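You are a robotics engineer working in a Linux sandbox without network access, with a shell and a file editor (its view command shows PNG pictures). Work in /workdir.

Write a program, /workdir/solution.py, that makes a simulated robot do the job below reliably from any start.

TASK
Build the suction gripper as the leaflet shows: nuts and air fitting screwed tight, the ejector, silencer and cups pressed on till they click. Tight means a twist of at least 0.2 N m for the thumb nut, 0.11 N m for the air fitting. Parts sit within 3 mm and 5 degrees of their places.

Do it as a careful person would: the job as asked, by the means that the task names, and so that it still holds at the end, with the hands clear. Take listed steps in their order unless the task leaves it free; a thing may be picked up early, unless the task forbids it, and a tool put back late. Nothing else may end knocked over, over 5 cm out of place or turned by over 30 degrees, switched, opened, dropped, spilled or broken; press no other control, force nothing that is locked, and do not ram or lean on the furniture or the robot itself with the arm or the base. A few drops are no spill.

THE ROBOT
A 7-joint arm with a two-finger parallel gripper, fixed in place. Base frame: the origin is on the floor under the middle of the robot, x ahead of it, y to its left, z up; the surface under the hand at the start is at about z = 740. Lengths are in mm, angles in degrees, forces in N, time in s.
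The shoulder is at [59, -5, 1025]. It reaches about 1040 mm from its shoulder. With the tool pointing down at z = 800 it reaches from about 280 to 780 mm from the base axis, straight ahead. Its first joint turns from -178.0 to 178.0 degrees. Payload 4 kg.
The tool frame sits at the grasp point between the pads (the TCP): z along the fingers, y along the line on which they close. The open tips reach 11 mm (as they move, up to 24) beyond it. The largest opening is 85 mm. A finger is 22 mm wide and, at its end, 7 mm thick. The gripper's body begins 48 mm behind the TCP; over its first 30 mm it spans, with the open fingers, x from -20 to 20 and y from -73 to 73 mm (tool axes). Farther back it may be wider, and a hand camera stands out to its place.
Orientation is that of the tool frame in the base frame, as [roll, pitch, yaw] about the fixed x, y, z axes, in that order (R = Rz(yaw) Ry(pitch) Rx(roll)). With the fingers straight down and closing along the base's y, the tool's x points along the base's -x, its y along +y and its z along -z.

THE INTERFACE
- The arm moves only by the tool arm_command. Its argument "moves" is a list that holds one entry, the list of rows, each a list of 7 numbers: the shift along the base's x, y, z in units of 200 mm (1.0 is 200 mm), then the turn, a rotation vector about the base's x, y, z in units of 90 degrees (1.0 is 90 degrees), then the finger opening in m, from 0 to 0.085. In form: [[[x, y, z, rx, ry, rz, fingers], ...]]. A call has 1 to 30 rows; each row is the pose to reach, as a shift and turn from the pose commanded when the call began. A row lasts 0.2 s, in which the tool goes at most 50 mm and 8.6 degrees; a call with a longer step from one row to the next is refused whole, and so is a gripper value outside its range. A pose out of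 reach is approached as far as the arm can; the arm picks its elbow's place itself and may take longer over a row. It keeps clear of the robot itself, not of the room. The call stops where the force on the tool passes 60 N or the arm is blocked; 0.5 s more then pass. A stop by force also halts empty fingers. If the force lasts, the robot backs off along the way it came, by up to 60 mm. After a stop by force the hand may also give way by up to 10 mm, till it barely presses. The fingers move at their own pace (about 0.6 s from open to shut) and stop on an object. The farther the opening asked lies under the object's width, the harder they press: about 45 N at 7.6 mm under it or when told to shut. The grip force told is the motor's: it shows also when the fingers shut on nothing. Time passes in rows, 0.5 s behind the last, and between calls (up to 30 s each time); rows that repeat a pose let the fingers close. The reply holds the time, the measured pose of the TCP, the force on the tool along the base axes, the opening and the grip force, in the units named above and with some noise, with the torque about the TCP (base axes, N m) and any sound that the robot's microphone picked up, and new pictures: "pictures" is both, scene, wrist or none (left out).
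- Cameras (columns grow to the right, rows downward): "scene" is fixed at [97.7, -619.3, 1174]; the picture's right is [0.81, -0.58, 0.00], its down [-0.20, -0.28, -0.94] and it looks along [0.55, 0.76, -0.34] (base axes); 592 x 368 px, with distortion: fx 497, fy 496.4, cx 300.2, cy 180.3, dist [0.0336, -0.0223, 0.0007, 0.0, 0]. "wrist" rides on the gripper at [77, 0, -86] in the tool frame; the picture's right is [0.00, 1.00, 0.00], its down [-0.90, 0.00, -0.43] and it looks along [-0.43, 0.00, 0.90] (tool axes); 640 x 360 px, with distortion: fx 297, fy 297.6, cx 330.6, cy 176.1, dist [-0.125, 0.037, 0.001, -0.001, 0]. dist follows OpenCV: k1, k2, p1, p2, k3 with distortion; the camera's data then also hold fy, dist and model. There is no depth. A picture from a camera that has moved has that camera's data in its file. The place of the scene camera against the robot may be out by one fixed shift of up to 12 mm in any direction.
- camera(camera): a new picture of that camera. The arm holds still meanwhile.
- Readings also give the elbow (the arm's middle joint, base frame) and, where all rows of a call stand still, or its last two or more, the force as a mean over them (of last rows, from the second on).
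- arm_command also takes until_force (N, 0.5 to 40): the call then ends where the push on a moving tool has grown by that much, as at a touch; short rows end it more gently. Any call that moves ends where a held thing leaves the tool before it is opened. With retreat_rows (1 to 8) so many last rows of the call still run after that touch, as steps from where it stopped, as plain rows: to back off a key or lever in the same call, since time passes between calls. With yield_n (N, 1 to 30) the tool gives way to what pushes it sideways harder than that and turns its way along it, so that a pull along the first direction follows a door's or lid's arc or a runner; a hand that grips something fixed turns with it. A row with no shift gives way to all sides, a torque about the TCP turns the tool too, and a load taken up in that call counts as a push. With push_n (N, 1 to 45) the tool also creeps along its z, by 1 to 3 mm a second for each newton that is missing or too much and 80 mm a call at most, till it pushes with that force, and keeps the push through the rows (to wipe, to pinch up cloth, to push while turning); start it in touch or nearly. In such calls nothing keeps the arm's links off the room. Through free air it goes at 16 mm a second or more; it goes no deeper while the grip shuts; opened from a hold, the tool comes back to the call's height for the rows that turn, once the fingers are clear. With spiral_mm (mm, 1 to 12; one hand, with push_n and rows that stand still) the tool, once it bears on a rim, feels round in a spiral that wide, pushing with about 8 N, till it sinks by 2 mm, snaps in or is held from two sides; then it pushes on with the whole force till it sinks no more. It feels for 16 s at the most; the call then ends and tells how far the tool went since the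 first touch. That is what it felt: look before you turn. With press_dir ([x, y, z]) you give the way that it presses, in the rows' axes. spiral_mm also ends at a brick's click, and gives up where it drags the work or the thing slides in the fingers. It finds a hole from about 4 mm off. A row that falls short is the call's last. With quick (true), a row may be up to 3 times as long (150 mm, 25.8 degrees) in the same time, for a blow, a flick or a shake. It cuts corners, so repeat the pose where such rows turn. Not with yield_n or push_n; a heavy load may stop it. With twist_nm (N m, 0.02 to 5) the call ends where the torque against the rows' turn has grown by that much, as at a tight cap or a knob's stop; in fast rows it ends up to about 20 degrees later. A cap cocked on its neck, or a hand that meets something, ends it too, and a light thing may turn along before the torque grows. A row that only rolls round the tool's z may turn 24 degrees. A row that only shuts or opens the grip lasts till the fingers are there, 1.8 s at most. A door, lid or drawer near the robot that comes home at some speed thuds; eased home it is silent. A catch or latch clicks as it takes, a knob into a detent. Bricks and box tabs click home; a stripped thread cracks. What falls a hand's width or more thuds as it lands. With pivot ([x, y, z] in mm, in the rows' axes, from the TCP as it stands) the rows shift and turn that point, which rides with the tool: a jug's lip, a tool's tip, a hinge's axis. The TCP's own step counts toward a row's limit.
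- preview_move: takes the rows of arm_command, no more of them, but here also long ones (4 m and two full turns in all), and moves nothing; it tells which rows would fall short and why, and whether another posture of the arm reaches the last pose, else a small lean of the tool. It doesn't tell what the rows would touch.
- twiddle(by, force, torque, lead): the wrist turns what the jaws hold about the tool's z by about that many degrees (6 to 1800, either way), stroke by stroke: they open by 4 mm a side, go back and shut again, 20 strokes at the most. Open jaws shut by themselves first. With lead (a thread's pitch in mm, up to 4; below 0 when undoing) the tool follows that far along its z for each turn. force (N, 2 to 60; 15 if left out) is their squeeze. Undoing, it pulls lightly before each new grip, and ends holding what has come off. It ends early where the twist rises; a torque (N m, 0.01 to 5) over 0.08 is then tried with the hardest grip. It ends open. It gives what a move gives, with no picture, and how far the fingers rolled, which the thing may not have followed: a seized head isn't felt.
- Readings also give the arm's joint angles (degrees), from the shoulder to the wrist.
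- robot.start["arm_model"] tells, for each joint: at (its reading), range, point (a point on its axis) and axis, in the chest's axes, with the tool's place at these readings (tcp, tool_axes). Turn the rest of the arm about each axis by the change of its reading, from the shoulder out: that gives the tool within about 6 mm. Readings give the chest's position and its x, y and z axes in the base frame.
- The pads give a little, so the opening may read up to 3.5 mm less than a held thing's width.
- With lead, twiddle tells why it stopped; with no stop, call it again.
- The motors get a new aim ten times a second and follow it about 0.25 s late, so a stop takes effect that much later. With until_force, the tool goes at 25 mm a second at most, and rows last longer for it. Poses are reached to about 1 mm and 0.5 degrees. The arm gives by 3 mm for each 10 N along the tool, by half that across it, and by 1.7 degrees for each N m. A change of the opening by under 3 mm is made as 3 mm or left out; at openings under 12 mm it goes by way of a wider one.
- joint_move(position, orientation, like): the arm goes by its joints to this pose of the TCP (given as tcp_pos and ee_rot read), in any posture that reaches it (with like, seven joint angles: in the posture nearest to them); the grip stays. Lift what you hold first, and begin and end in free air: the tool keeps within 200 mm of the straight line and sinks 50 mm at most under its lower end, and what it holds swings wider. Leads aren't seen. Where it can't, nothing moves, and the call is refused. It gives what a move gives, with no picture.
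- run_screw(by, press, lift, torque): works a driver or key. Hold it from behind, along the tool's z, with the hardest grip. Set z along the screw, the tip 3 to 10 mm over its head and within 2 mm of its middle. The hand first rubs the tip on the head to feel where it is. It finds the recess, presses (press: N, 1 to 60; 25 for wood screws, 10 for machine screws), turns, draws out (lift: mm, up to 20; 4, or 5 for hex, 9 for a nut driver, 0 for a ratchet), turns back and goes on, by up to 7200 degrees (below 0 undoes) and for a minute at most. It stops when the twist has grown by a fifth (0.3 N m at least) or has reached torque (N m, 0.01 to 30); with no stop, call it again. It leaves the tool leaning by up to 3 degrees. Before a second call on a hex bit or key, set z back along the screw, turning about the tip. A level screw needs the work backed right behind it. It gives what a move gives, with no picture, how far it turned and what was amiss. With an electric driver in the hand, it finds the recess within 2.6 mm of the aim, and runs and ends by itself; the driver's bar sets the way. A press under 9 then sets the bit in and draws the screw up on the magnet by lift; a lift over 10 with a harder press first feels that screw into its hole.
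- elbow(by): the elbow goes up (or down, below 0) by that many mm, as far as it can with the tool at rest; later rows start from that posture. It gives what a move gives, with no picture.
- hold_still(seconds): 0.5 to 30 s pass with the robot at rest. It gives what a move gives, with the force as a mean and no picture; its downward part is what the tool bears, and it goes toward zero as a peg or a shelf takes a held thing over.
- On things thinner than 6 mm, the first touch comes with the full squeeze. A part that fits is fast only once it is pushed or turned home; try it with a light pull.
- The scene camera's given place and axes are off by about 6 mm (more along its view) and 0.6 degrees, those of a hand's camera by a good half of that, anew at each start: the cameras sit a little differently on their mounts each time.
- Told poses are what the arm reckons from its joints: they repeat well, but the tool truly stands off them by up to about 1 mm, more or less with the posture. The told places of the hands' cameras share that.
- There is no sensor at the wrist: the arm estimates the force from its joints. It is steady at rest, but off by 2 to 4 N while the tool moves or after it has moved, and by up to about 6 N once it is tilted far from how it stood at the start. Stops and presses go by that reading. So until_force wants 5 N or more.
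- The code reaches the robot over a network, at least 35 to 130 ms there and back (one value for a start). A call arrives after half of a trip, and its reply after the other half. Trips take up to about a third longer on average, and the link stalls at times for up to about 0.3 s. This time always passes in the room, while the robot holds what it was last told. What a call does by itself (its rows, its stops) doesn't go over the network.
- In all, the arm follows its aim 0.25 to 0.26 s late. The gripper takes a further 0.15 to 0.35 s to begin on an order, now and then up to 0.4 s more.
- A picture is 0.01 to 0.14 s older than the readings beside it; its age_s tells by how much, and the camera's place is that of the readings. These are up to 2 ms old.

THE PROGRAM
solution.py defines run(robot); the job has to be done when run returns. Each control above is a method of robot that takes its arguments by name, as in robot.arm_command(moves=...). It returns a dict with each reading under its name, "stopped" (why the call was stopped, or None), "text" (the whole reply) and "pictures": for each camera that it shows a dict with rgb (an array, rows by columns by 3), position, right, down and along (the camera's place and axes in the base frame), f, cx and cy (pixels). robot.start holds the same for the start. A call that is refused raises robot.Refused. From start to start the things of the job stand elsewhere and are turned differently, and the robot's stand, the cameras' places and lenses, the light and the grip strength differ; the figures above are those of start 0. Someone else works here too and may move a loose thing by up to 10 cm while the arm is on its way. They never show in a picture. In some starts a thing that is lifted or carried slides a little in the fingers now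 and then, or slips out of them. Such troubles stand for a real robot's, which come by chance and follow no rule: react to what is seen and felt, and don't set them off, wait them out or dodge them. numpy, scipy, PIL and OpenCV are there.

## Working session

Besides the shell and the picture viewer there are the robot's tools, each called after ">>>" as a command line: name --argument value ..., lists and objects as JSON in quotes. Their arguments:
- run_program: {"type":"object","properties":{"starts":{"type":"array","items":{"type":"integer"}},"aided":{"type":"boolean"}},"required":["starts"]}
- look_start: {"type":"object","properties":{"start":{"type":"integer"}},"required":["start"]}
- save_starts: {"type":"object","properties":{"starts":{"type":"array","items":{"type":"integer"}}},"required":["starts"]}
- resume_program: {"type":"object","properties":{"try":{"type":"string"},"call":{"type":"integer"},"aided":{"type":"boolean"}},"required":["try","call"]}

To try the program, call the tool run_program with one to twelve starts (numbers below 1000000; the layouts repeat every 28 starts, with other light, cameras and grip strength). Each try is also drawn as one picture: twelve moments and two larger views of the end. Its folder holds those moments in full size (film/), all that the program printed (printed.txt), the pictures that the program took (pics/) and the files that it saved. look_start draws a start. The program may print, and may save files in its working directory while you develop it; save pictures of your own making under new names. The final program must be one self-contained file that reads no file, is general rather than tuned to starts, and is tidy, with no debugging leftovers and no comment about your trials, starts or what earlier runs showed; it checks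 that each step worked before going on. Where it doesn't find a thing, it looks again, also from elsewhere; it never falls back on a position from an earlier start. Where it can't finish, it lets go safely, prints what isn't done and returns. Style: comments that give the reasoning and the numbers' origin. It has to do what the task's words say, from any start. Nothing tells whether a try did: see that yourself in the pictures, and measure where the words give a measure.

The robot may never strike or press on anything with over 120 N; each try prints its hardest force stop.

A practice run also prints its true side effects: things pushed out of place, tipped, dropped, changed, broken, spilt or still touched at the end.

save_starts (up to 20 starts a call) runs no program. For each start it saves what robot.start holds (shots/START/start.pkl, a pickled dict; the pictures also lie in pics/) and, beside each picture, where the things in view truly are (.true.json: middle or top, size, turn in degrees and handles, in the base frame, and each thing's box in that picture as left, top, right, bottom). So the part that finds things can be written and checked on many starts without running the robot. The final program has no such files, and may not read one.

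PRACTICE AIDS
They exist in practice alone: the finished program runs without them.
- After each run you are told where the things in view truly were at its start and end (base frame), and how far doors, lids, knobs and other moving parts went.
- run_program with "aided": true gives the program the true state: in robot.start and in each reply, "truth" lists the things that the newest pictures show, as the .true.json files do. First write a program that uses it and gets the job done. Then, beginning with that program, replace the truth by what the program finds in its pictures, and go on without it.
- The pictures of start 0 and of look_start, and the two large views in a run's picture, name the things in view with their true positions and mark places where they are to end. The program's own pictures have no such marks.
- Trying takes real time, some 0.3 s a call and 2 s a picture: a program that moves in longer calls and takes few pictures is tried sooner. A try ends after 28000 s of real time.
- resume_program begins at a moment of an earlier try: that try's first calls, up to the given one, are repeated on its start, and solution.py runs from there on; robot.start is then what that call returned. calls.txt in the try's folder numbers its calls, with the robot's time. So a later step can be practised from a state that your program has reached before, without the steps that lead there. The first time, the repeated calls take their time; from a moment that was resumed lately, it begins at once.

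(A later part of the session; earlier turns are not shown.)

>>> run_program --starts '[1,3,5,8,9,11,15,16]' --aided true

```text
start 1: the program ran to its end; ended at 1445 s after 409 calls; force stops 0; side effects: none; picture: runs/014_start1/film.png
truly, at the start (base frame, mm): gripper manifold middle [654.0, 30.0, 778.0], turned -90.0 degrees; bronze filter middle [573.0, 379.0, 747.0], turned -84.0 degrees; cup stem middle [764.0, 308.0, 779.0], turned -50.0 degrees; bronze filter middle [509.0, 207.0, 757.0], turned 92.0 degrees; cup stem middle [530.0, 257.0, 779.0], turned -42.0 degrees; bronze filter middle [701.0, 328.0, 757.0], turned -19.0 degrees; cup stem middle [620.0, 303.0, 779.0], turned 71.0 degrees; bronze filter middle [757.0, 237.0, 757.0], turned 76.0 degrees; cup stem middle [480.0, 338.0, 779.0], turned 147.0 degrees; clamp plate middle [525.0, -1.0, 770.0], turned 89.0 degrees; thumb nut middle [436.0, 183.0, 752.0], turned -125.0 degrees; thumb nut middle [444.0, 252.0, 757.0], turned -41.0 degrees; air fitting middle [575.0, -247.0, 761.0], turned 157.0 degrees; ejector cartridge middle [648.0, -101.0, 761.0], turned -8.0 degrees; silencer middle [515.0, -221.0, 761.0], turned 166.0 degrees; suction cup middle [752.0, 170.0, 765.0], turned -128.0 degrees
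truly, at the end (base frame, mm): gripper manifold middle [655.0, 30.0, 778.0], turned -91.0 degrees; cup stem middle [607.0, -1.0, 807.0], turned -50.0 degrees; cup stem middle [660.0, 62.0, 807.0], turned -42.0 degrees; cup stem middle [608.0, 62.0, 807.0], turned 71.0 degrees; cup stem middle [659.0, -2.0, 807.0], turned 146.0 degrees; clamp plate middle [634.0, 30.0, 804.0], turned -91.0 degrees; thumb nut middle [633.0, -48.0, 805.0], turned 164.0 degrees; thumb nut middle [635.0, 108.0, 805.0], turned -64.0 degrees; air fitting middle [696.0, -11.0, 796.0], turned -38.0 degrees; ejector cartridge middle [697.0, 69.0, 794.0], turned 25.0 degrees; silencer middle [698.0, 69.0, 827.0], turned -10.0 degrees; suction cup middle [659.0, -2.0, 842.0], turned -128.0 degrees; suction cup middle [608.0, 62.0, 842.0], turned 105.0 degrees; suction cup middle [660.0, 62.0, 842.0], turned -130.0 degrees; suction cup middle [607.0, -1.0, 842.0], turned -68.0 degrees; suction gripper kit board middle [608.0, 30.0, 749.0], turned -90.0 degrees
The suction gripper is built.
seats 17 real 2312

start 3: the program ran to its end; ended at 1474 s after 450 calls; force stops 0; side effects: none; picture: runs/014_start3/film.png
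truly, at the start (base frame, mm): gripper manifold middle [604.0, -20.0, 778.0], turned -90.0 degrees; bronze filter middle [505.0, 306.0, 747.0], turned 103.0 degrees; cup stem middle [710.0, 244.0, 779.0], turned 173.0 degrees; bronze filter middle [469.0, 245.0, 757.0], turned 89.0 degrees; cup stem middle [472.0, 98.0, 779.0], turned -99.0 degrees; bronze filter middle [522.0, 240.0, 757.0], turned 167.0 degrees; cup stem middle [700.0, 73.0, 779.0], turned -27.0 degrees; bronze filter middle [670.0, 238.0, 757.0], turned -76.0 degrees; cup stem middle [380.0, 141.0, 769.0], turned -137.0 degrees; clamp plate middle [443.0, -20.0, 770.0], turned -90.0 degrees; thumb nut middle [436.0, 297.0, 753.0], turned -5.0 degrees; thumb nut middle [555.0, 201.0, 757.0], turned 72.0 degrees; air fitting middle [715.0, -225.0, 761.0], turned 85.0 degrees; ejector cartridge middle [779.0, -348.0, 751.0], turned -59.0 degrees; silencer middle [584.0, -159.0, 761.0], turned -5.0 degrees; suction cup middle [713.0, -17.0, 765.0], turned -154.0 degrees
truly, at the end (base frame, mm): gripper manifold middle [604.0, -20.0, 778.0], turned -90.0 degrees; cup stem middle [557.0, -51.0, 807.0], turned 172.0 degrees; cup stem middle [609.0, 12.0, 807.0], turned -99.0 degrees; cup stem middle [557.0, 13.0, 807.0], turned -27.0 degrees; cup stem middle [609.0, -52.0, 807.0], turned -137.0 degrees; clamp plate middle [583.0, -19.0, 804.0], turned 90.0 degrees; thumb nut middle [583.0, -98.0, 805.0], turned -22.0 degrees; thumb nut middle [584.0, 58.0, 805.0], turned 48.0 degrees; air fitting middle [646.0, -60.0, 796.0], turned -51.0 degrees; ejector cartridge middle [647.0, 20.0, 794.0], turned 42.0 degrees; silencer middle [647.0, 20.0, 827.0], turned -30.0 degrees; suction cup middle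 [557.0, 13.0, 842.0], turned -49.0 degrees; suction cup middle [557.0, -51.0, 842.0], turned -148.0 degrees; suction cup middle [609.0, -52.0, 842.0], turned -14.0 degrees; suction cup middle [609.0, 12.0, 842.0], turned 26.0 degrees; suction gripper kit board middle [558.0, -20.0, 749.0], turned -90.0 degrees
The suction gripper is built.
seats 17 real 2185 #180 s now the measured one; #379 ld is not where it was

start 5: the program ran to its end; ended at 1362 s after 388 calls; force stops 0; side effects: none; picture: runs/014_start5/film.png
truly, at the start (base frame, mm): gripper manifold middle [654.0, 80.0, 778.0], turned -90.0 degrees; bronze filter middle [563.0, 130.0, 757.0], turned 40.0 degrees; cup stem middle [660.0, 358.0, 779.0], turned 69.0 degrees; bronze filter middle [559.0, 47.0, 757.0], turned -24.0 degrees; cup stem middle [473.0, 370.0, 779.0], turned -33.0 degrees; bronze filter middle [711.0, 299.0, 757.0], turned -79.0 degrees; cup stem middle [772.0, 113.0, 779.0], turned 151.0 degrees; bronze filter middle [591.0, 341.0, 757.0], turned -128.0 degrees; cup stem middle [425.0, 74.0, 769.0], turned -27.0 degrees; clamp plate middle [495.0, 217.0, 770.0], turned 90.0 degrees; thumb nut middle [523.0, 372.0, 757.0], turned 23.0 degrees; thumb nut middle [732.0, 350.0, 757.0], turned -19.0 degrees; air fitting middle [806.0, -164.0, 751.0], turned -41.0 degrees; ejector cartridge middle [583.0, -116.0, 761.0], turned 101.0 degrees; silencer middle [597.0, -73.0, 762.0], turned -46.0 degrees; suction cup middle [713.0, -89.0, 765.0], turned 178.0 degrees
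truly, at the end (base frame, mm): gripper manifold middle [654.0, 81.0, 778.0], turned -90.0 degrees; cup stem middle [608.0, 113.0, 807.0], turned 69.0 degrees; cup stem middle [659.0, 49.0, 807.0], turned -34.0 degrees; cup stem middle [607.0, 49.0, 807.0], turned 150.0 degrees; cup stem middle [659.0, 113.0, 807.0], turned -27.0 degrees; clamp plate middle [633.0, 81.0, 804.0], turned 90.0 degrees; thumb nut middle [634.0, 159.0, 805.0], turned 1.0 degrees; thumb nut middle [633.0, 3.0, 805.0], turned -40.0 degrees; air fitting middle [696.0, 40.0, 796.0], turned 148.0 degrees; ejector cartridge middle [697.0, 120.0, 794.0], turned -161.0 degrees; silencer middle [697.0, 120.0, 827.0], turned -5.0 degrees; suction cup middle [608.0, 113.0, 842.0], turned -107.0 degrees; suction cup middle [607.0, 49.0, 842.0], turned 165.0 degrees; suction cup middle [659.0, 49.0, 842.0], turned -40.0 degrees; suction cup middle [659.0, 113.0, 842.0], turned 176.0 degrees; suction gripper kit board middle [608.0, 80.0, 749.0], turned -90.0 degrees
The suction gripper is built.
seats 17 real 2266

start 8: the program ran to its end; ended at 1439 s after 516 calls; force stops 0; side effects: none; picture: runs/014_start8/film.png
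truly, at the start (base frame, mm): gripper manifold middle [600.0, 153.0, 778.0], turned 1.0 degrees; bronze filter middle [481.0, 316.0, 757.0], turned 97.0 degrees; cup stem middle [385.0, 390.0, 769.0], turned -6.0 degrees; bronze filter middle [661.0, 294.0, 757.0], turned 54.0 degrees; cup stem middle [540.0, 416.0, 779.0], turned 91.0 degrees; bronze filter middle [441.0, 535.0, 747.0], turned -115.0 degrees; cup stem middle [712.0, 295.0, 779.0], turned -83.0 degrees; bronze filter middle [705.0, 394.0, 757.0], turned -36.0 degrees; cup stem middle [558.0, 465.0, 779.0], turned -72.0 degrees; clamp plate middle [444.0, 191.0, 770.0], turned -91.0 degrees; thumb nut middle [661.0, 490.0, 757.0], turned -43.0 degrees; thumb nut middle [593.0, 292.0, 757.0], turned -29.0 degrees; air fitting middle [609.0, 39.0, 761.0], turned 3.0 degrees; ejector cartridge middle [706.0, -16.0, 761.0], turned 73.0 degrees; silencer middle [545.0, 275.0, 761.0], turned 100.0 degrees; suction cup middle [613.0, -99.0, 765.0], turned -138.0 degrees
truly, at the end (base frame, mm): gripper manifold middle [601.0, 153.0, 778.0], turned 1.0 degrees; cup stem middle [569.0, 157.0, 807.0], turned -6.0 degrees; cup stem middle [632.0, 158.0, 807.0], turned 92.0 degrees; cup stem middle [633.0, 106.0, 807.0], turned -83.0 degrees; cup stem middle [569.0, 105.0, 807.0], turned -72.0 degrees; clamp plate middle [601.0, 132.0, 804.0], turned -179.0 degrees; thumb nut middle [679.0, 133.0, 805.0], turned -30.0 degrees; thumb nut middle [523.0, 131.0, 805.0], turned -50.0 degrees; air fitting middle [504.0, 9.0, 761.0], turned 90.0 degrees; ejector cartridge middle [708.0, -17.0, 761.0], turned -16.0 degrees; silencer middle [546.0, 278.0, 762.0], turned 11.0 degrees; suction cup middle [613.0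, -99.0, 765.0], turned -138.0 degrees; suction cup middle [697.0, 46.0, 765.0], turned 1.0 degrees; suction cup middle [523.0, -79.0, 765.0], turned 59.0 degrees; suction cup middle [418.0, -69.0, 765.0], turned -30.0 degrees; suction gripper kit board middle [559.0, 188.0, 749.0], turned -91.0 degrees
Not finished, as a air fitting could not be taken. Not fitted: air fitting, ejector, silencer, cup, cup, cup, cup.
seats 10 real 2052 #171  hold what they should; #514 ing could not be taken

start 9: the program ran to its end; ended at 1816 s after 760 calls; force stops 0; side effects: none; picture: runs/014_start9/film.png
truly, at the start (base frame, mm): gripper manifold middle [604.0, 130.0, 778.0], turned -90.0 degrees; bronze filter middle [652.0, 450.0, 747.0], turned -82.0 degrees; cup stem middle [716.0, 197.0, 779.0], turned -121.0 degrees; bronze filter middle [698.0, 426.0, 757.0], turned -21.0 degrees; cup stem middle [517.0, 494.0, 749.0], turned 36.0 degrees; bronze filter middle [645.0, 343.0, 757.0], turned 176.0 degrees; cup stem middle [599.0, 465.0, 766.0], turned 3.0 degrees; bronze filter middle [434.0, 392.0, 757.0], turned 72.0 degrees; cup stem middle [710.0, 299.0, 779.0], turned -66.0 degrees; clamp plate middle [399.0, 106.0, 767.0], turned -88.0 degrees; thumb nut middle [512.0, 122.0, 757.0], turned -75.0 degrees; thumb nut middle [516.0, 367.0, 757.0], turned -105.0 degrees; air fitting middle [413.0, -80.0, 761.0], turned -152.0 degrees; ejector cartridge middle [691.0, -144.0, 761.0], turned -34.0 degrees; silencer middle [470.0, -131.0, 762.0], turned -29.0 degrees; suction cup middle [641.0, -136.0, 765.0], turned 26.0 degrees
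truly, at the end (base frame, mm): gripper manifold middle [604.0, 130.0, 778.0], turned -90.0 degrees; cup stem middle [609.0, 162.0, 807.0], turned -121.0 degrees; cup stem middle [557.0, 98.0, 807.0], turned -33.0 degrees; cup stem middle [557.0, 162.0, 807.0], turned 41.0 degrees; cup stem middle [609.0, 98.0, 807.0], turned -66.0 degrees; clamp plate middle [397.0, 102.0, 766.0], turned -90.0 degrees; thumb nut middle [512.0, 122.0, 757.0], turned -75.0 degrees; thumb nut middle [516.0, 367.0, 757.0], turned -105.0 degrees; air fitting middle [413.0, -80.0, 761.0], turned -152.0 degrees; ejector cartridge middle [691.0, -144.0, 761.0], turned -34.0 degrees; silencer middle [470.0, -132.0, 762.0], turned -29.0 degrees; suction cup middle [641.0, -136.0, 765.0], turned 26.0 degrees; suction cup middle [736.0, -145.0, 755.0], turned 100.0 degrees; suction cup middle [507.0, -22.0, 765.0], turned -47.0 degrees; suction cup middle [521.0, -156.0, 765.0], turned 67.0 degrees; suction gripper kit board middle [558.0, 130.0, 749.0], turned -90.0 degrees
Not finished, as there were too many mishaps. Not fitted: thumb nut, thumb nut, air fitting, ejector, silencer, cup, cup, cup, cup, plate.
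seats 8 real 1930 #201 the hand met something; #214 the hand met something; #233 the hand met something; #252 the hand met something; #271 the hand met something; #290 the hand met something; #309 the hand met something; #328 the hand met something; #347 the hand met something; #366 the hand met something; #385 the h

start 11: the program ran to its end; ended at 1800 s after 574 calls; force stops 0; side effects: none; picture: runs/014_start11/film.png
truly, at the start (base frame, mm): gripper manifold middle [654.0, -20.0, 778.0], turned -90.0 degrees; bronze filter middle [701.0, 203.0, 757.0], turned 117.0 degrees; cup stem middle [529.0, 105.0, 779.0], turned -19.0 degrees; bronze filter middle [713.0, 299.0, 747.0], turned -18.0 degrees; cup stem middle [760.0, 253.0, 779.0], turned -77.0 degrees; bronze filter middle [607.0, 307.0, 747.0], turned -141.0 degrees; cup stem middle [452.0, 87.0, 779.0], turned 57.0 degrees; bronze filter middle [696.0, 256.0, 757.0], turned 165.0 degrees; cup stem middle [426.0, 165.0, 769.0], turned 110.0 degrees; clamp plate middle [465.0, -40.0, 770.0], turned 95.0 degrees; thumb nut middle [636.0, 223.0, 757.0], turned -2.0 degrees; thumb nut middle [503.0, 234.0, 757.0], turned 160.0 degrees; air fitting middle [660.0, -302.0, 761.0], turned 86.0 degrees; ejector cartridge middle [455.0, -273.0, 761.0], turned 133.0 degrees; silencer middle [586.0, -177.0, 761.0], turned -165.0 degrees; suction cup middle [485.0, -201.0, 765.0], turned -47.0 degrees
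truly, at the end (base frame, mm): gripper manifold middle [655.0, -20.0, 778.0], turned -91.0 degrees; cup stem middle [660.0, 12.0, 807.0], turned -19.0 degrees; cup stem middle [608.0, -51.0, 807.0], turned 37.0 degrees; cup stem middle [608.0, 13.0, 807.0], turned 56.0 degrees; cup stem middle [659.0, -52.0, 807.0], turned 109.0 degrees; clamp plate middle [634.0, -20.0, 804.0], turned 90.0 degrees; thumb nut middle [634.0, 58.0, 805.0], turned -40.0 degrees; thumb nut middle [633.0, -98.0, 805.0], turned 136.0 degrees; air fitting middle [696.0, -60.0, 796.0], turned -11.0 degrees; ejector cartridge middle [697.0, 20.0, 793.0], turned -169.0 degrees; silencer middle [697.0, 20.0, 827.0], turned -2.0 degrees; suction cup middle [659.0, -52.0, 842.0], turned -21.0 degrees; suction cup middle [660.0, 12.0, 842.0], turned 18.0 degrees; suction cup middle [608.0, 13.0, 842.0], turned 80.0 degrees; suction cup middle [608.0, -51.0, 842.0], turned -172.0 degrees; suction gripper kit board middle [608.0, -20.0, 749.0], turned -90.0 degrees
The suction gripper is built.
seats 17 real 2473 #174 does not find its seat; #195 s now the measured one; #270  hold what they should; #414 s now the measured one; #447  hold what they should

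start 15: the program ran to its end; ended at 1646 s after 512 calls; force stops 0; side effects: none; picture: runs/014_start15/film.png
truly, at the start (base frame, mm): gripper manifold middle [719.0, 99.0, 778.0], turned 171.0 degrees; bronze filter middle [727.0, 234.0, 757.0], turned 176.0 degrees; cup stem middle [498.0, 303.0, 779.0], turned 70.0 degrees; bronze filter middle [795.0, 209.0, 757.0], turned -54.0 degrees; cup stem middle [538.0, 252.0, 779.0], turned 52.0 degrees; bronze filter middle [689.0, 223.0, 757.0], turned 116.0 degrees; cup stem middle [795.0, 419.0, 779.0], turned 31.0 degrees; bronze filter middle [451.0, 365.0, 748.0], turned 63.0 degrees; cup stem middle [506.0, 434.0, 779.0], turned 152.0 degrees; clamp plate middle [543.0, 130.0, 770.0], turned -90.0 degrees; thumb nut middle [710.0, 392.0, 757.0], turned 38.0 degrees; thumb nut middle [569.0, 413.0, 757.0], turned -124.0 degrees; air fitting middle [611.0, -17.0, 761.0], turned -59.0 degrees; ejector cartridge middle [472.0, -11.0, 754.0], turned -138.0 degrees; silencer middle [637.0, -91.0, 762.0], turned 176.0 degrees; suction cup middle [879.0, -163.0, 755.0], turned -176.0 degrees
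truly, at the end (base frame, mm): gripper manifold middle [677.0, 114.0, 778.0], turned 147.0 degrees; cup stem middle [647.0, 127.0, 807.0], turned 46.0 degrees; cup stem middle [676.0, 171.0, 807.0], turned -98.0 degrees; cup stem middle [729.0, 136.0, 807.0], turned 130.0 degrees; clamp plate middle [688.0, 132.0, 804.0], turned -33.0 degrees; thumb nut middle [623.0, 174.0, 805.0], turned 17.0 degrees; thumb nut middle [754.0, 90.0, 805.0], turned 145.0 degrees; air fitting middle [621.0, 100.0, 796.0], turned -99.0 degrees; ejector cartridge middle [688.0, 57.0, 794.0], turned 40.0 degrees; silencer middle [688.0, 57.0, 827.0], turned 100.0 degrees; suction cup middle [676.0, 171.0, 842.0], turned -154.0 degrees; suction cup middle [701.0, 93.0, 842.0], turned -3.0 degrees; suction cup middle [647.0, 127.0, 842.0], turned -72.0 degrees; suction cup middle [729.0, 136.0, 842.0], turned -14.0 degrees; suction gripper kit board middle [658.0, 130.0, 749.0], turned -90.0 degrees
The suction gripper is built.
seats 17 real 2479 #134  hold what they should; #246 does not find its seat

start 16: the program ran to its end; ended at 2814 s after 917 calls; force stops 0; side effects: none; picture: runs/014_start16/film.png
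truly, at the start (base frame, mm): gripper manifold middle [743.0, 20.0, 778.0], turned -91.0 degrees; bronze filter middle [750.0, 147.0, 757.0], turned 173.0 degrees; cup stem middle [587.0, 358.0, 769.0], turned -12.0 degrees; bronze filter middle [652.0, 227.0, 757.0], turned 153.0 degrees; cup stem middle [807.0, 167.0, 779.0], turned -168.0 degrees; bronze filter middle [581.0, 148.0, 757.0], turned -177.0 degrees; cup stem middle [769.0, 289.0, 779.0], turned -38.0 degrees; bronze filter middle [622.0, 314.0, 757.0], turned 88.0 degrees; cup stem middle [539.0, 353.0, 769.0], turned 91.0 degrees; clamp plate middle [526.0, 29.0, 770.0], turned -78.0 degrees; thumb nut middle [732.0, 233.0, 757.0], turned -74.0 degrees; thumb nut middle [486.0, 323.0, 753.0], turned -149.0 degrees; air fitting middle [643.0, -136.0, 761.0], turned 11.0 degrees; ejector cartridge middle [797.0, -266.0, 761.0], turned 2.0 degrees; silencer middle [813.0, -191.0, 761.0], turned 162.0 degrees; suction cup middle [573.0, -103.0, 765.0], turned -174.0 degrees
truly, at the end (base frame, mm): gripper manifold middle [708.0, 19.0, 778.0], turned -92.0 degrees; cup stem middle [713.0, 51.0, 807.0], turned -12.0 degrees; cup stem middle [660.0, -12.0, 807.0], turned -170.0 degrees; cup stem middle [661.0, 52.0, 807.0], turned -36.0 degrees; cup stem middle [712.0, -13.0, 807.0], turned 92.0 degrees; clamp plate middle [686.0, 20.0, 804.0], turned 88.0 degrees; thumb nut middle [689.0, 98.0, 805.0], turned -94.0 degrees; thumb nut middle [684.0, -58.0, 805.0], turned 118.0 degrees; ejector cartridge middle [751.0, 58.0, 793.0], turned -169.0 degrees; silencer middle [751.0, 58.0, 827.0], turned 155.0 degrees; suction cup middle [584.0, -112.0, 765.0], turned -173.0 degrees; suction cup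 middle [713.0, 51.0, 842.0], turned -101.0 degrees; suction cup middle [475.0, -151.0, 755.0], turned 130.0 degrees; suction cup middle [712.0, -13.0, 842.0], turned 127.0 degrees; suction gripper kit board middle [658.0, 30.0, 749.0], turned -90.0 degrees
Not finished, as there were too many mishaps. Not fitted: cup, cup.
seats 15 real 3604 #85 does not find its seat; #108 does not find its seat; #414 ld is not where it was; #435 ld is not where it was; #457 ld is not where it was; #478 ld is not where it was; #499 ld is not where it was; #520 ld is not where it was; #542 ld is not where it was; #563 ld is not where it was; #584 ld is
```

```bash
cd /workdir; ls; wc -l src/*.py
```

```text
__pycache__
build.sh
dev.sh
exp
pics
runs
shots
solution.py
src
start0
tmp
  110 src/10_geometry.py
  187 src/20_hand.py
  126 src/30_view.py
  159 src/40_slab.py
  256 src/50_part.py
  167 src/60_bench.py
  178 src/65_plan.py
  164 src/70_eyes.py
  159 src/80_fetch.py
  285 src/90_build.py
 1791 total
```

```bash
cd /workdir; cat src/00*.py src/10*.py src/20*.py 2>/dev/null
```

```text
from contextlib import suppress
from functools import cache

import cv2
import numpy as np
from scipy.spatial.transform import Rotation, Slerp

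UP = np.array([0.0, 0.0, 1.0])


class Unfinished(Exception):
    """A step that could not be done."""


class Mishap(Exception):
    """Something that calls for a new look and a new try."""


# ---------------------------------------------------------------- geometry

def unit(v):
    v = np.asarray(v, float)
    return v / np.maximum(np.linalg.norm(v, axis=-1, keepdims=True), 1e-12)


def norm(v):
    return np.linalg.norm(v, axis=-1)


def wrap(degrees):
    return (degrees + 180.0) % 360.0 - 180.0


def angle(a, b):
    return np.degrees(np.arccos(np.clip(np.sum(unit(a) * unit(b), -1), -1, 1)))


def turn(rotvec):
    """Rotation matrix of a rotation vector in degrees."""
    return Rotation.from_rotvec(rotvec, degrees=True).as_matrix()


def turn_vector(matrix):
    return Rotation.from_matrix(matrix).as_rotvec(degrees=True)


def yawed(degrees):
    return turn(np.multiply.outer(degrees, UP))


def heading(degrees):
    a = np.radians(degrees)
    return np.stack([np.cos(a), np.sin(a), 0 * a], -1)


def bearing(v):
    return np.degrees(np.arctan2(v[..., 1], v[..., 0]))


def shortest_turn(a, b):
    """Rotation vector that takes direction a to direction b."""
    return unit(np.cross(a, b)) * angle(a, b)[..., None]


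def basis(axis):
    """Two unit vectors across an axis."""
    helper = np.where(np.abs(axis[..., 2:3]) < 0.7, UP, [1.0, 0.0, 0.0])
    first = unit(np.cross(helper, axis))
    return first, np.cross(axis, first)


def hand_down(yaw, lean=0.0):
    """Fingers down with the camera towards `yaw`; a lean swings the fingers that way."""
    return yawed(yaw) @ turn([0.0, -lean, 0.0]) @ np.diag([1.0, -1.0, -1.0])


def lean_and_yaw(rot):
    """Splits a tool orientation into a lean (rotation vector) of an upright hand and its yaw."""
    lean = shortest_turn(-UP, rot[:, 2])
    return lean, bearing(turn(-lean) @ rot[:, 0])


class Frame:
    """A rigid pose: origin and axes in the base frame."""

    def __init__(self, origin, axes):
        self.origin, self.axes = np.array(origin, float), np.array(axes, float)

    def to_base(self, points):
        return np.asarray(points, float) @ self.axes.T + self.origin

    def to_local(self, points):
        return (np.asarray(points, float) - self.origin) @ self.axes

    def nudged(self, step):
        """Shifted by step[:3] (mm) and turned by step[3:] (degrees), in base axes."""
        return Frame(self.origin + step[:3], turn(step[3:]) @ self.axes)

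    def both_ways(self):
        return [self, Frame(self.origin, self.axes @ yawed(180))]

    def to_local_frame(self, frame):
        return Frame(self.to_local(frame.origin), self.axes.T @ frame.axes)

    def to_base_frame(self, frame):
        return Frame(self.to_base(frame.origin), self.axes @ frame.axes)

    @property
    def yaw(self):
        return bearing(self.axes[:, 0])


# ---------------------------------------------------------------- the hand and the arm

def tip_reach(opening):
    """How far the finger tips stand beyond the TCP: 11 mm open, 24 mm shut. Each pad swings
    on a 57.5 mm link whose pivot is 5.7 mm off the middle."""
    return np.sqrt(57.5 ** 2 - (opening / 2 - 5.7) ** 2) - 33.2


def hand_boxes(opening):
    """The hand as boxes (x0, x1, y0, y1, z0, z1) in the tool frame, measured in side views."""
    h, t = opening / 2, tip_reach(opening)
    knuckle = max(h + 33, 66)
    finger = [(-11, 11, h, h + 7.5, t - 38, t),                      # pad
              (-10, 10, h + 7, h + 13, t - 38, t - 12),              # its backing
              (-14, 14, h + 2, h + 21, t - 46, t - 37),              # finger joint
              (-15, 15, h + 2, h + 31, t - 58, t - 43),
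              (-20, 20, h + 2, (h + 33 + knuckle) / 2, t - 76, t - 56),
              (-20, 20, 10, knuckle + 2, -100, t - 74)]              # links
    mirrored = [(x0, x1, -y1, -y0, z0, z1) for x0, x1, y0, y1, z0, z1 in finger]
    return np.array(finger + mirrored + [
        (-20, 20, -38, 38, -100, -48),                               # palm
        (-39, 39, -39, 39, -250, -94),                               # motor
        (-50, 50, -50, 50, -360, -250),                              # wrist
        (-60, -36, -20, 20, -125, -76),                              # box opposite the camera
        (38, 102, -24, 24, -128, -88), (78, 100, -24, 24, -90, -80),  # camera and its bracket
        (36, 82, -45, 45, -178, -136)], float)                       # the arm's vision module


def box_corners(box):
    return np.array([(x, y, z) for x in box[:2] for y in box[2:4] for z in box[4:]])


def hand_points(opening, spacing=1.0):
    """Points on the faces of the hand's boxes, closest at the finger tips."""
    points = []
    for box in hand_boxes(opening):
        gap = spacing * np.interp(tip_reach(opening) - box[5], [0, 100, 250], [4, 11, 25])
        lines = [np.linspace(a, b, int((b - a) / gap) + 2) for a, b in box.reshape(3, 2)]
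        block = np.stack(np.meshgrid(*lines), -1).reshape(-1, 3)
        on_face = (block == box[::2]).any(1) | (block == box[1::2]).any(1)
        points.append(block[on_face & ((block[:, 2] > -180) | (box[5] < -180))])
    return np.vstack(points)


class Arm:
    """The robot's calls, in absolute poses."""

    def __init__(self, robot):
        self.robot, self.clicks = robot, 0
        self.read(robot.start)
        self.aim = self.tool
        self.opening = min(85.0, self.width)
        model = robot.start["arm_model"]
        joints = np.array(model["point"]) + robot.start["chest position"]
        self.shoulder = np.array([joints[0, 0], joints[0, 1], joints[1, 2]])
        self.upper_arm = norm(joints[3] - joints[1])
        self.forearm = norm(joints[5] - joints[3])
        self.hand = norm(self.pos - joints[5])

    def read(self, reply):
        self.reply = reply
        self.pos = np.array(reply["tcp_pos"], float)
        self.rot = Rotation.from_euler("xyz", reply["ee_rot"], degrees=True).as_matrix()
        self.width = reply["grip_width"]
        self.force = np.array(reply.get("mean force", reply["wrist_force"]), float)
        self.clicks += any(sound in str(reply.get("heard")) for sound in ("snap", "click"))
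        self.joints = np.array(reply["joint angles"], float)
        self.fell_short = any(key.startswith("out of reach") for key in reply)
        self.stopped = reply["stopped"] or ("a pose is out of reach" if self.fell_short else None)

    def call(self, control, **arguments):
        try:
            self.read(getattr(self.robot, control)(**arguments))
        except self.robot.Refused as refusal:
            raise Mishap(f"the robot refused a call: {refusal}") from refusal
        self.aim = self.tool

    def unwind(self, pos, rot):
        """Goes by the joints to a pose in the posture that all the planning counts on: the arm in
        one upright plane with the elbow on top."""
        self.call("joint_move", position=pos.tolist(),
                  orientation=Rotation.from_matrix(rot).as_euler("xyz", degrees=True).tolist(),
                  like=[float(bearing(pos - self.shoulder)), 20, 0, 90, 0, 60, 0])

    def posture(self, pos, rot):
        """With the elbow up: the arm's stretch (1 is straight), the wrist's bend and the last
        joint's angle. Takes arrays of poses."""
        reach = pos - self.hand * rot[..., 2] - self.shoulder
        stretch = norm(reach) / (self.upper_arm + self.forearm)
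        along = unit(reach)
        span = np.minimum(stretch, 0.999)[..., None] * (self.upper_arm + self.forearm)
        run = (self.upper_arm ** 2 - self.forearm ** 2 + span ** 2) / (2 * span)
        rise = np.sqrt(np.maximum(self.upper_arm ** 2 - run ** 2, 0))
        forearm = unit((span - run) * along - rise * unit(UP - along[..., 2:] * along))
        hinge = np.cross(forearm, rot[..., 2])
        side = np.where(np.sum(hinge * np.cross(UP, along), -1) < 0, -1.0, 1.0)
        hinge = hinge * side[..., None]
        roll = np.arctan2(np.sum(hinge * rot[..., 0], -1), -np.sum(hinge * rot[..., 1], -1))
        return stretch, side * angle(forearm, rot[..., 2]), np.degrees(roll)

    def reaches(self, pos, rot):
        """Whether poses lie well inside the ranges of the elbow and the two last joints."""
        stretch, bend, roll = self.posture(pos, rot)
        return (stretch < 0.988) & (stretch > 0.345) & (bend > 12) & (bend < 112) & (np.abs(roll) < 158)

    def follow(self, poses, rest=1, picture=False, **options):
        """Runs through the poses, one row each, and rests for some rows on the last one.
        Returns False where the robot stopped on the way."""
        poses = poses + [poses[-1]] * rest
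        while poses:
            aim, rows = self.aim, []
            while poses and len(rows) < 30 and norm(turn_vector(poses[0][1] @ aim.axes.T)) < 165:
                last = Frame(*poses.pop(0))
                rows.append([*(last.origin - aim.origin) / 200, *turn_vector(last.axes @ aim.axes.T) / 90,
                             self.opening / 1000])
            self.call("arm_command", moves=[np.array(rows).tolist()],
                      pictures="wrist" if picture and not poses else "none", **options)
            if self.stopped:
                if "on the row's line" in self.stopped:
                    way = unit(last.origin - aim.origin)
                    self.keep_aim(Frame(aim.origin + way * (way @ (self.pos - aim.origin)), last.axes))
                return False
            self.keep_aim(last)
        return True

    def keep_aim(self, aim):
        """Rows count from the commanded pose, round which the tool scatters by 0.4 mm. Answering
        that scatter in full would double it, so only a quarter of each miss is taken over."""
        miss = np.concatenate([self.pos - aim.origin, turn_vector(self.rot @ aim.axes.T)])
        if norm(miss) < 2.5:
            self.aim = aim.nudged(miss / 4)

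    def line(self, pos, rot=None, step=45.0, **options):
        """A straight move in rows of at most `step` mm and 8 degrees."""
        aim = self.aim
        shift = np.asarray(pos, float) - aim.origin
        twist = np.zeros(3) if rot is None else turn_vector(rot @ aim.axes.T)
        count = max(1, int(np.ceil(max(norm(shift) / step, norm(twist) / 8))))
        return self.follow([(aim.origin + shift * k / count, turn(twist * k / count) @ aim.axes)
                            for k in range(1, count + 1)], **options)

    def shift(self, by, **options):
        return self.line(self.aim.origin + by, **options)

    def route(self, end_pos, end_rot):
        """The level stretch of a way to a pose. It swings round the shoulder, so that the wrist
        never comes nearer than at the ends, and the hand turns the way that keeps the last joint
        inside its range."""
        ends = []
        for pos, rot in ((self.pos, self.rot), (end_pos, end_rot)):
            side = bearing(pos - self.shoulder)
            lean, yaw = lean_and_yaw(yawed(-side) @ rot)
            ends.append(np.array([side, norm((pos - self.shoulder)[:2]), pos[2], *lean, yaw]))
        roll = self.joints[6]
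        roll += wrap(self.posture(self.pos, self.rot)[2] - roll)
        wanted = self.posture(end_pos, end_rot)[2] - roll
        ends[1][6] = ends[0][6] + wanted + wrap(ends[1][6] - ends[0][6] - wanted)
        side, radius, height, *lean, yaw = np.linspace(*ends, 25).T
        pos = self.shoulder * [1, 1, 0] + radius[:, None] * heading(side) + height[:, None] * UP
        return pos, yawed(side) @ turn(np.column_stack(lean)) @ hand_down(yaw)

    def within_reach(self, pos, rot):
        """Poses drawn towards the shoulder or away from it as far as the elbow needs."""
        reach = pos - self.hand * rot[..., 2] - self.shoulder
        nearest, farthest = np.sqrt(np.maximum(
            (np.array([[0.345], [0.988]]) * (self.upper_arm + self.forearm)) ** 2 - reach[:, 2] ** 2, 0))
        level = reach * [1, 1, 0]
        return pos + unit(level) * (np.clip(norm(level), nearest, farthest) - norm(level))[:, None]

    def along(self, pos, rot, **options):
        """Runs along a line of poses in rows that are as long as allowed (50 mm, 8.6 degrees)."""
        pos, rot = np.vstack([self.aim.origin, pos]), Rotation.from_matrix([self.aim.axes, *rot])
        rows = np.maximum(norm(np.diff(pos, axis=0)) / 42, np.degrees((rot[1:] * rot[:-1].inv()).magnitude()) / 8)
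        time = np.concatenate([[0], np.cumsum(rows + 1e-6)])
        ticks = np.linspace(0, time[-1], int(time[-1]) + 2)[1:]
        places = np.column_stack([np.interp(ticks, time, p) for p in pos.T])
        return self.follow(list(zip(places, Slerp(time, rot)(ticks).as_matrix())), **options)

    def set_fingers(self, opening, **options):
        self.opening = opening
        return self.shift(0, rest=0, **options)

    @property
    def tool(self):
        return Frame(self.pos, self.rot)
```

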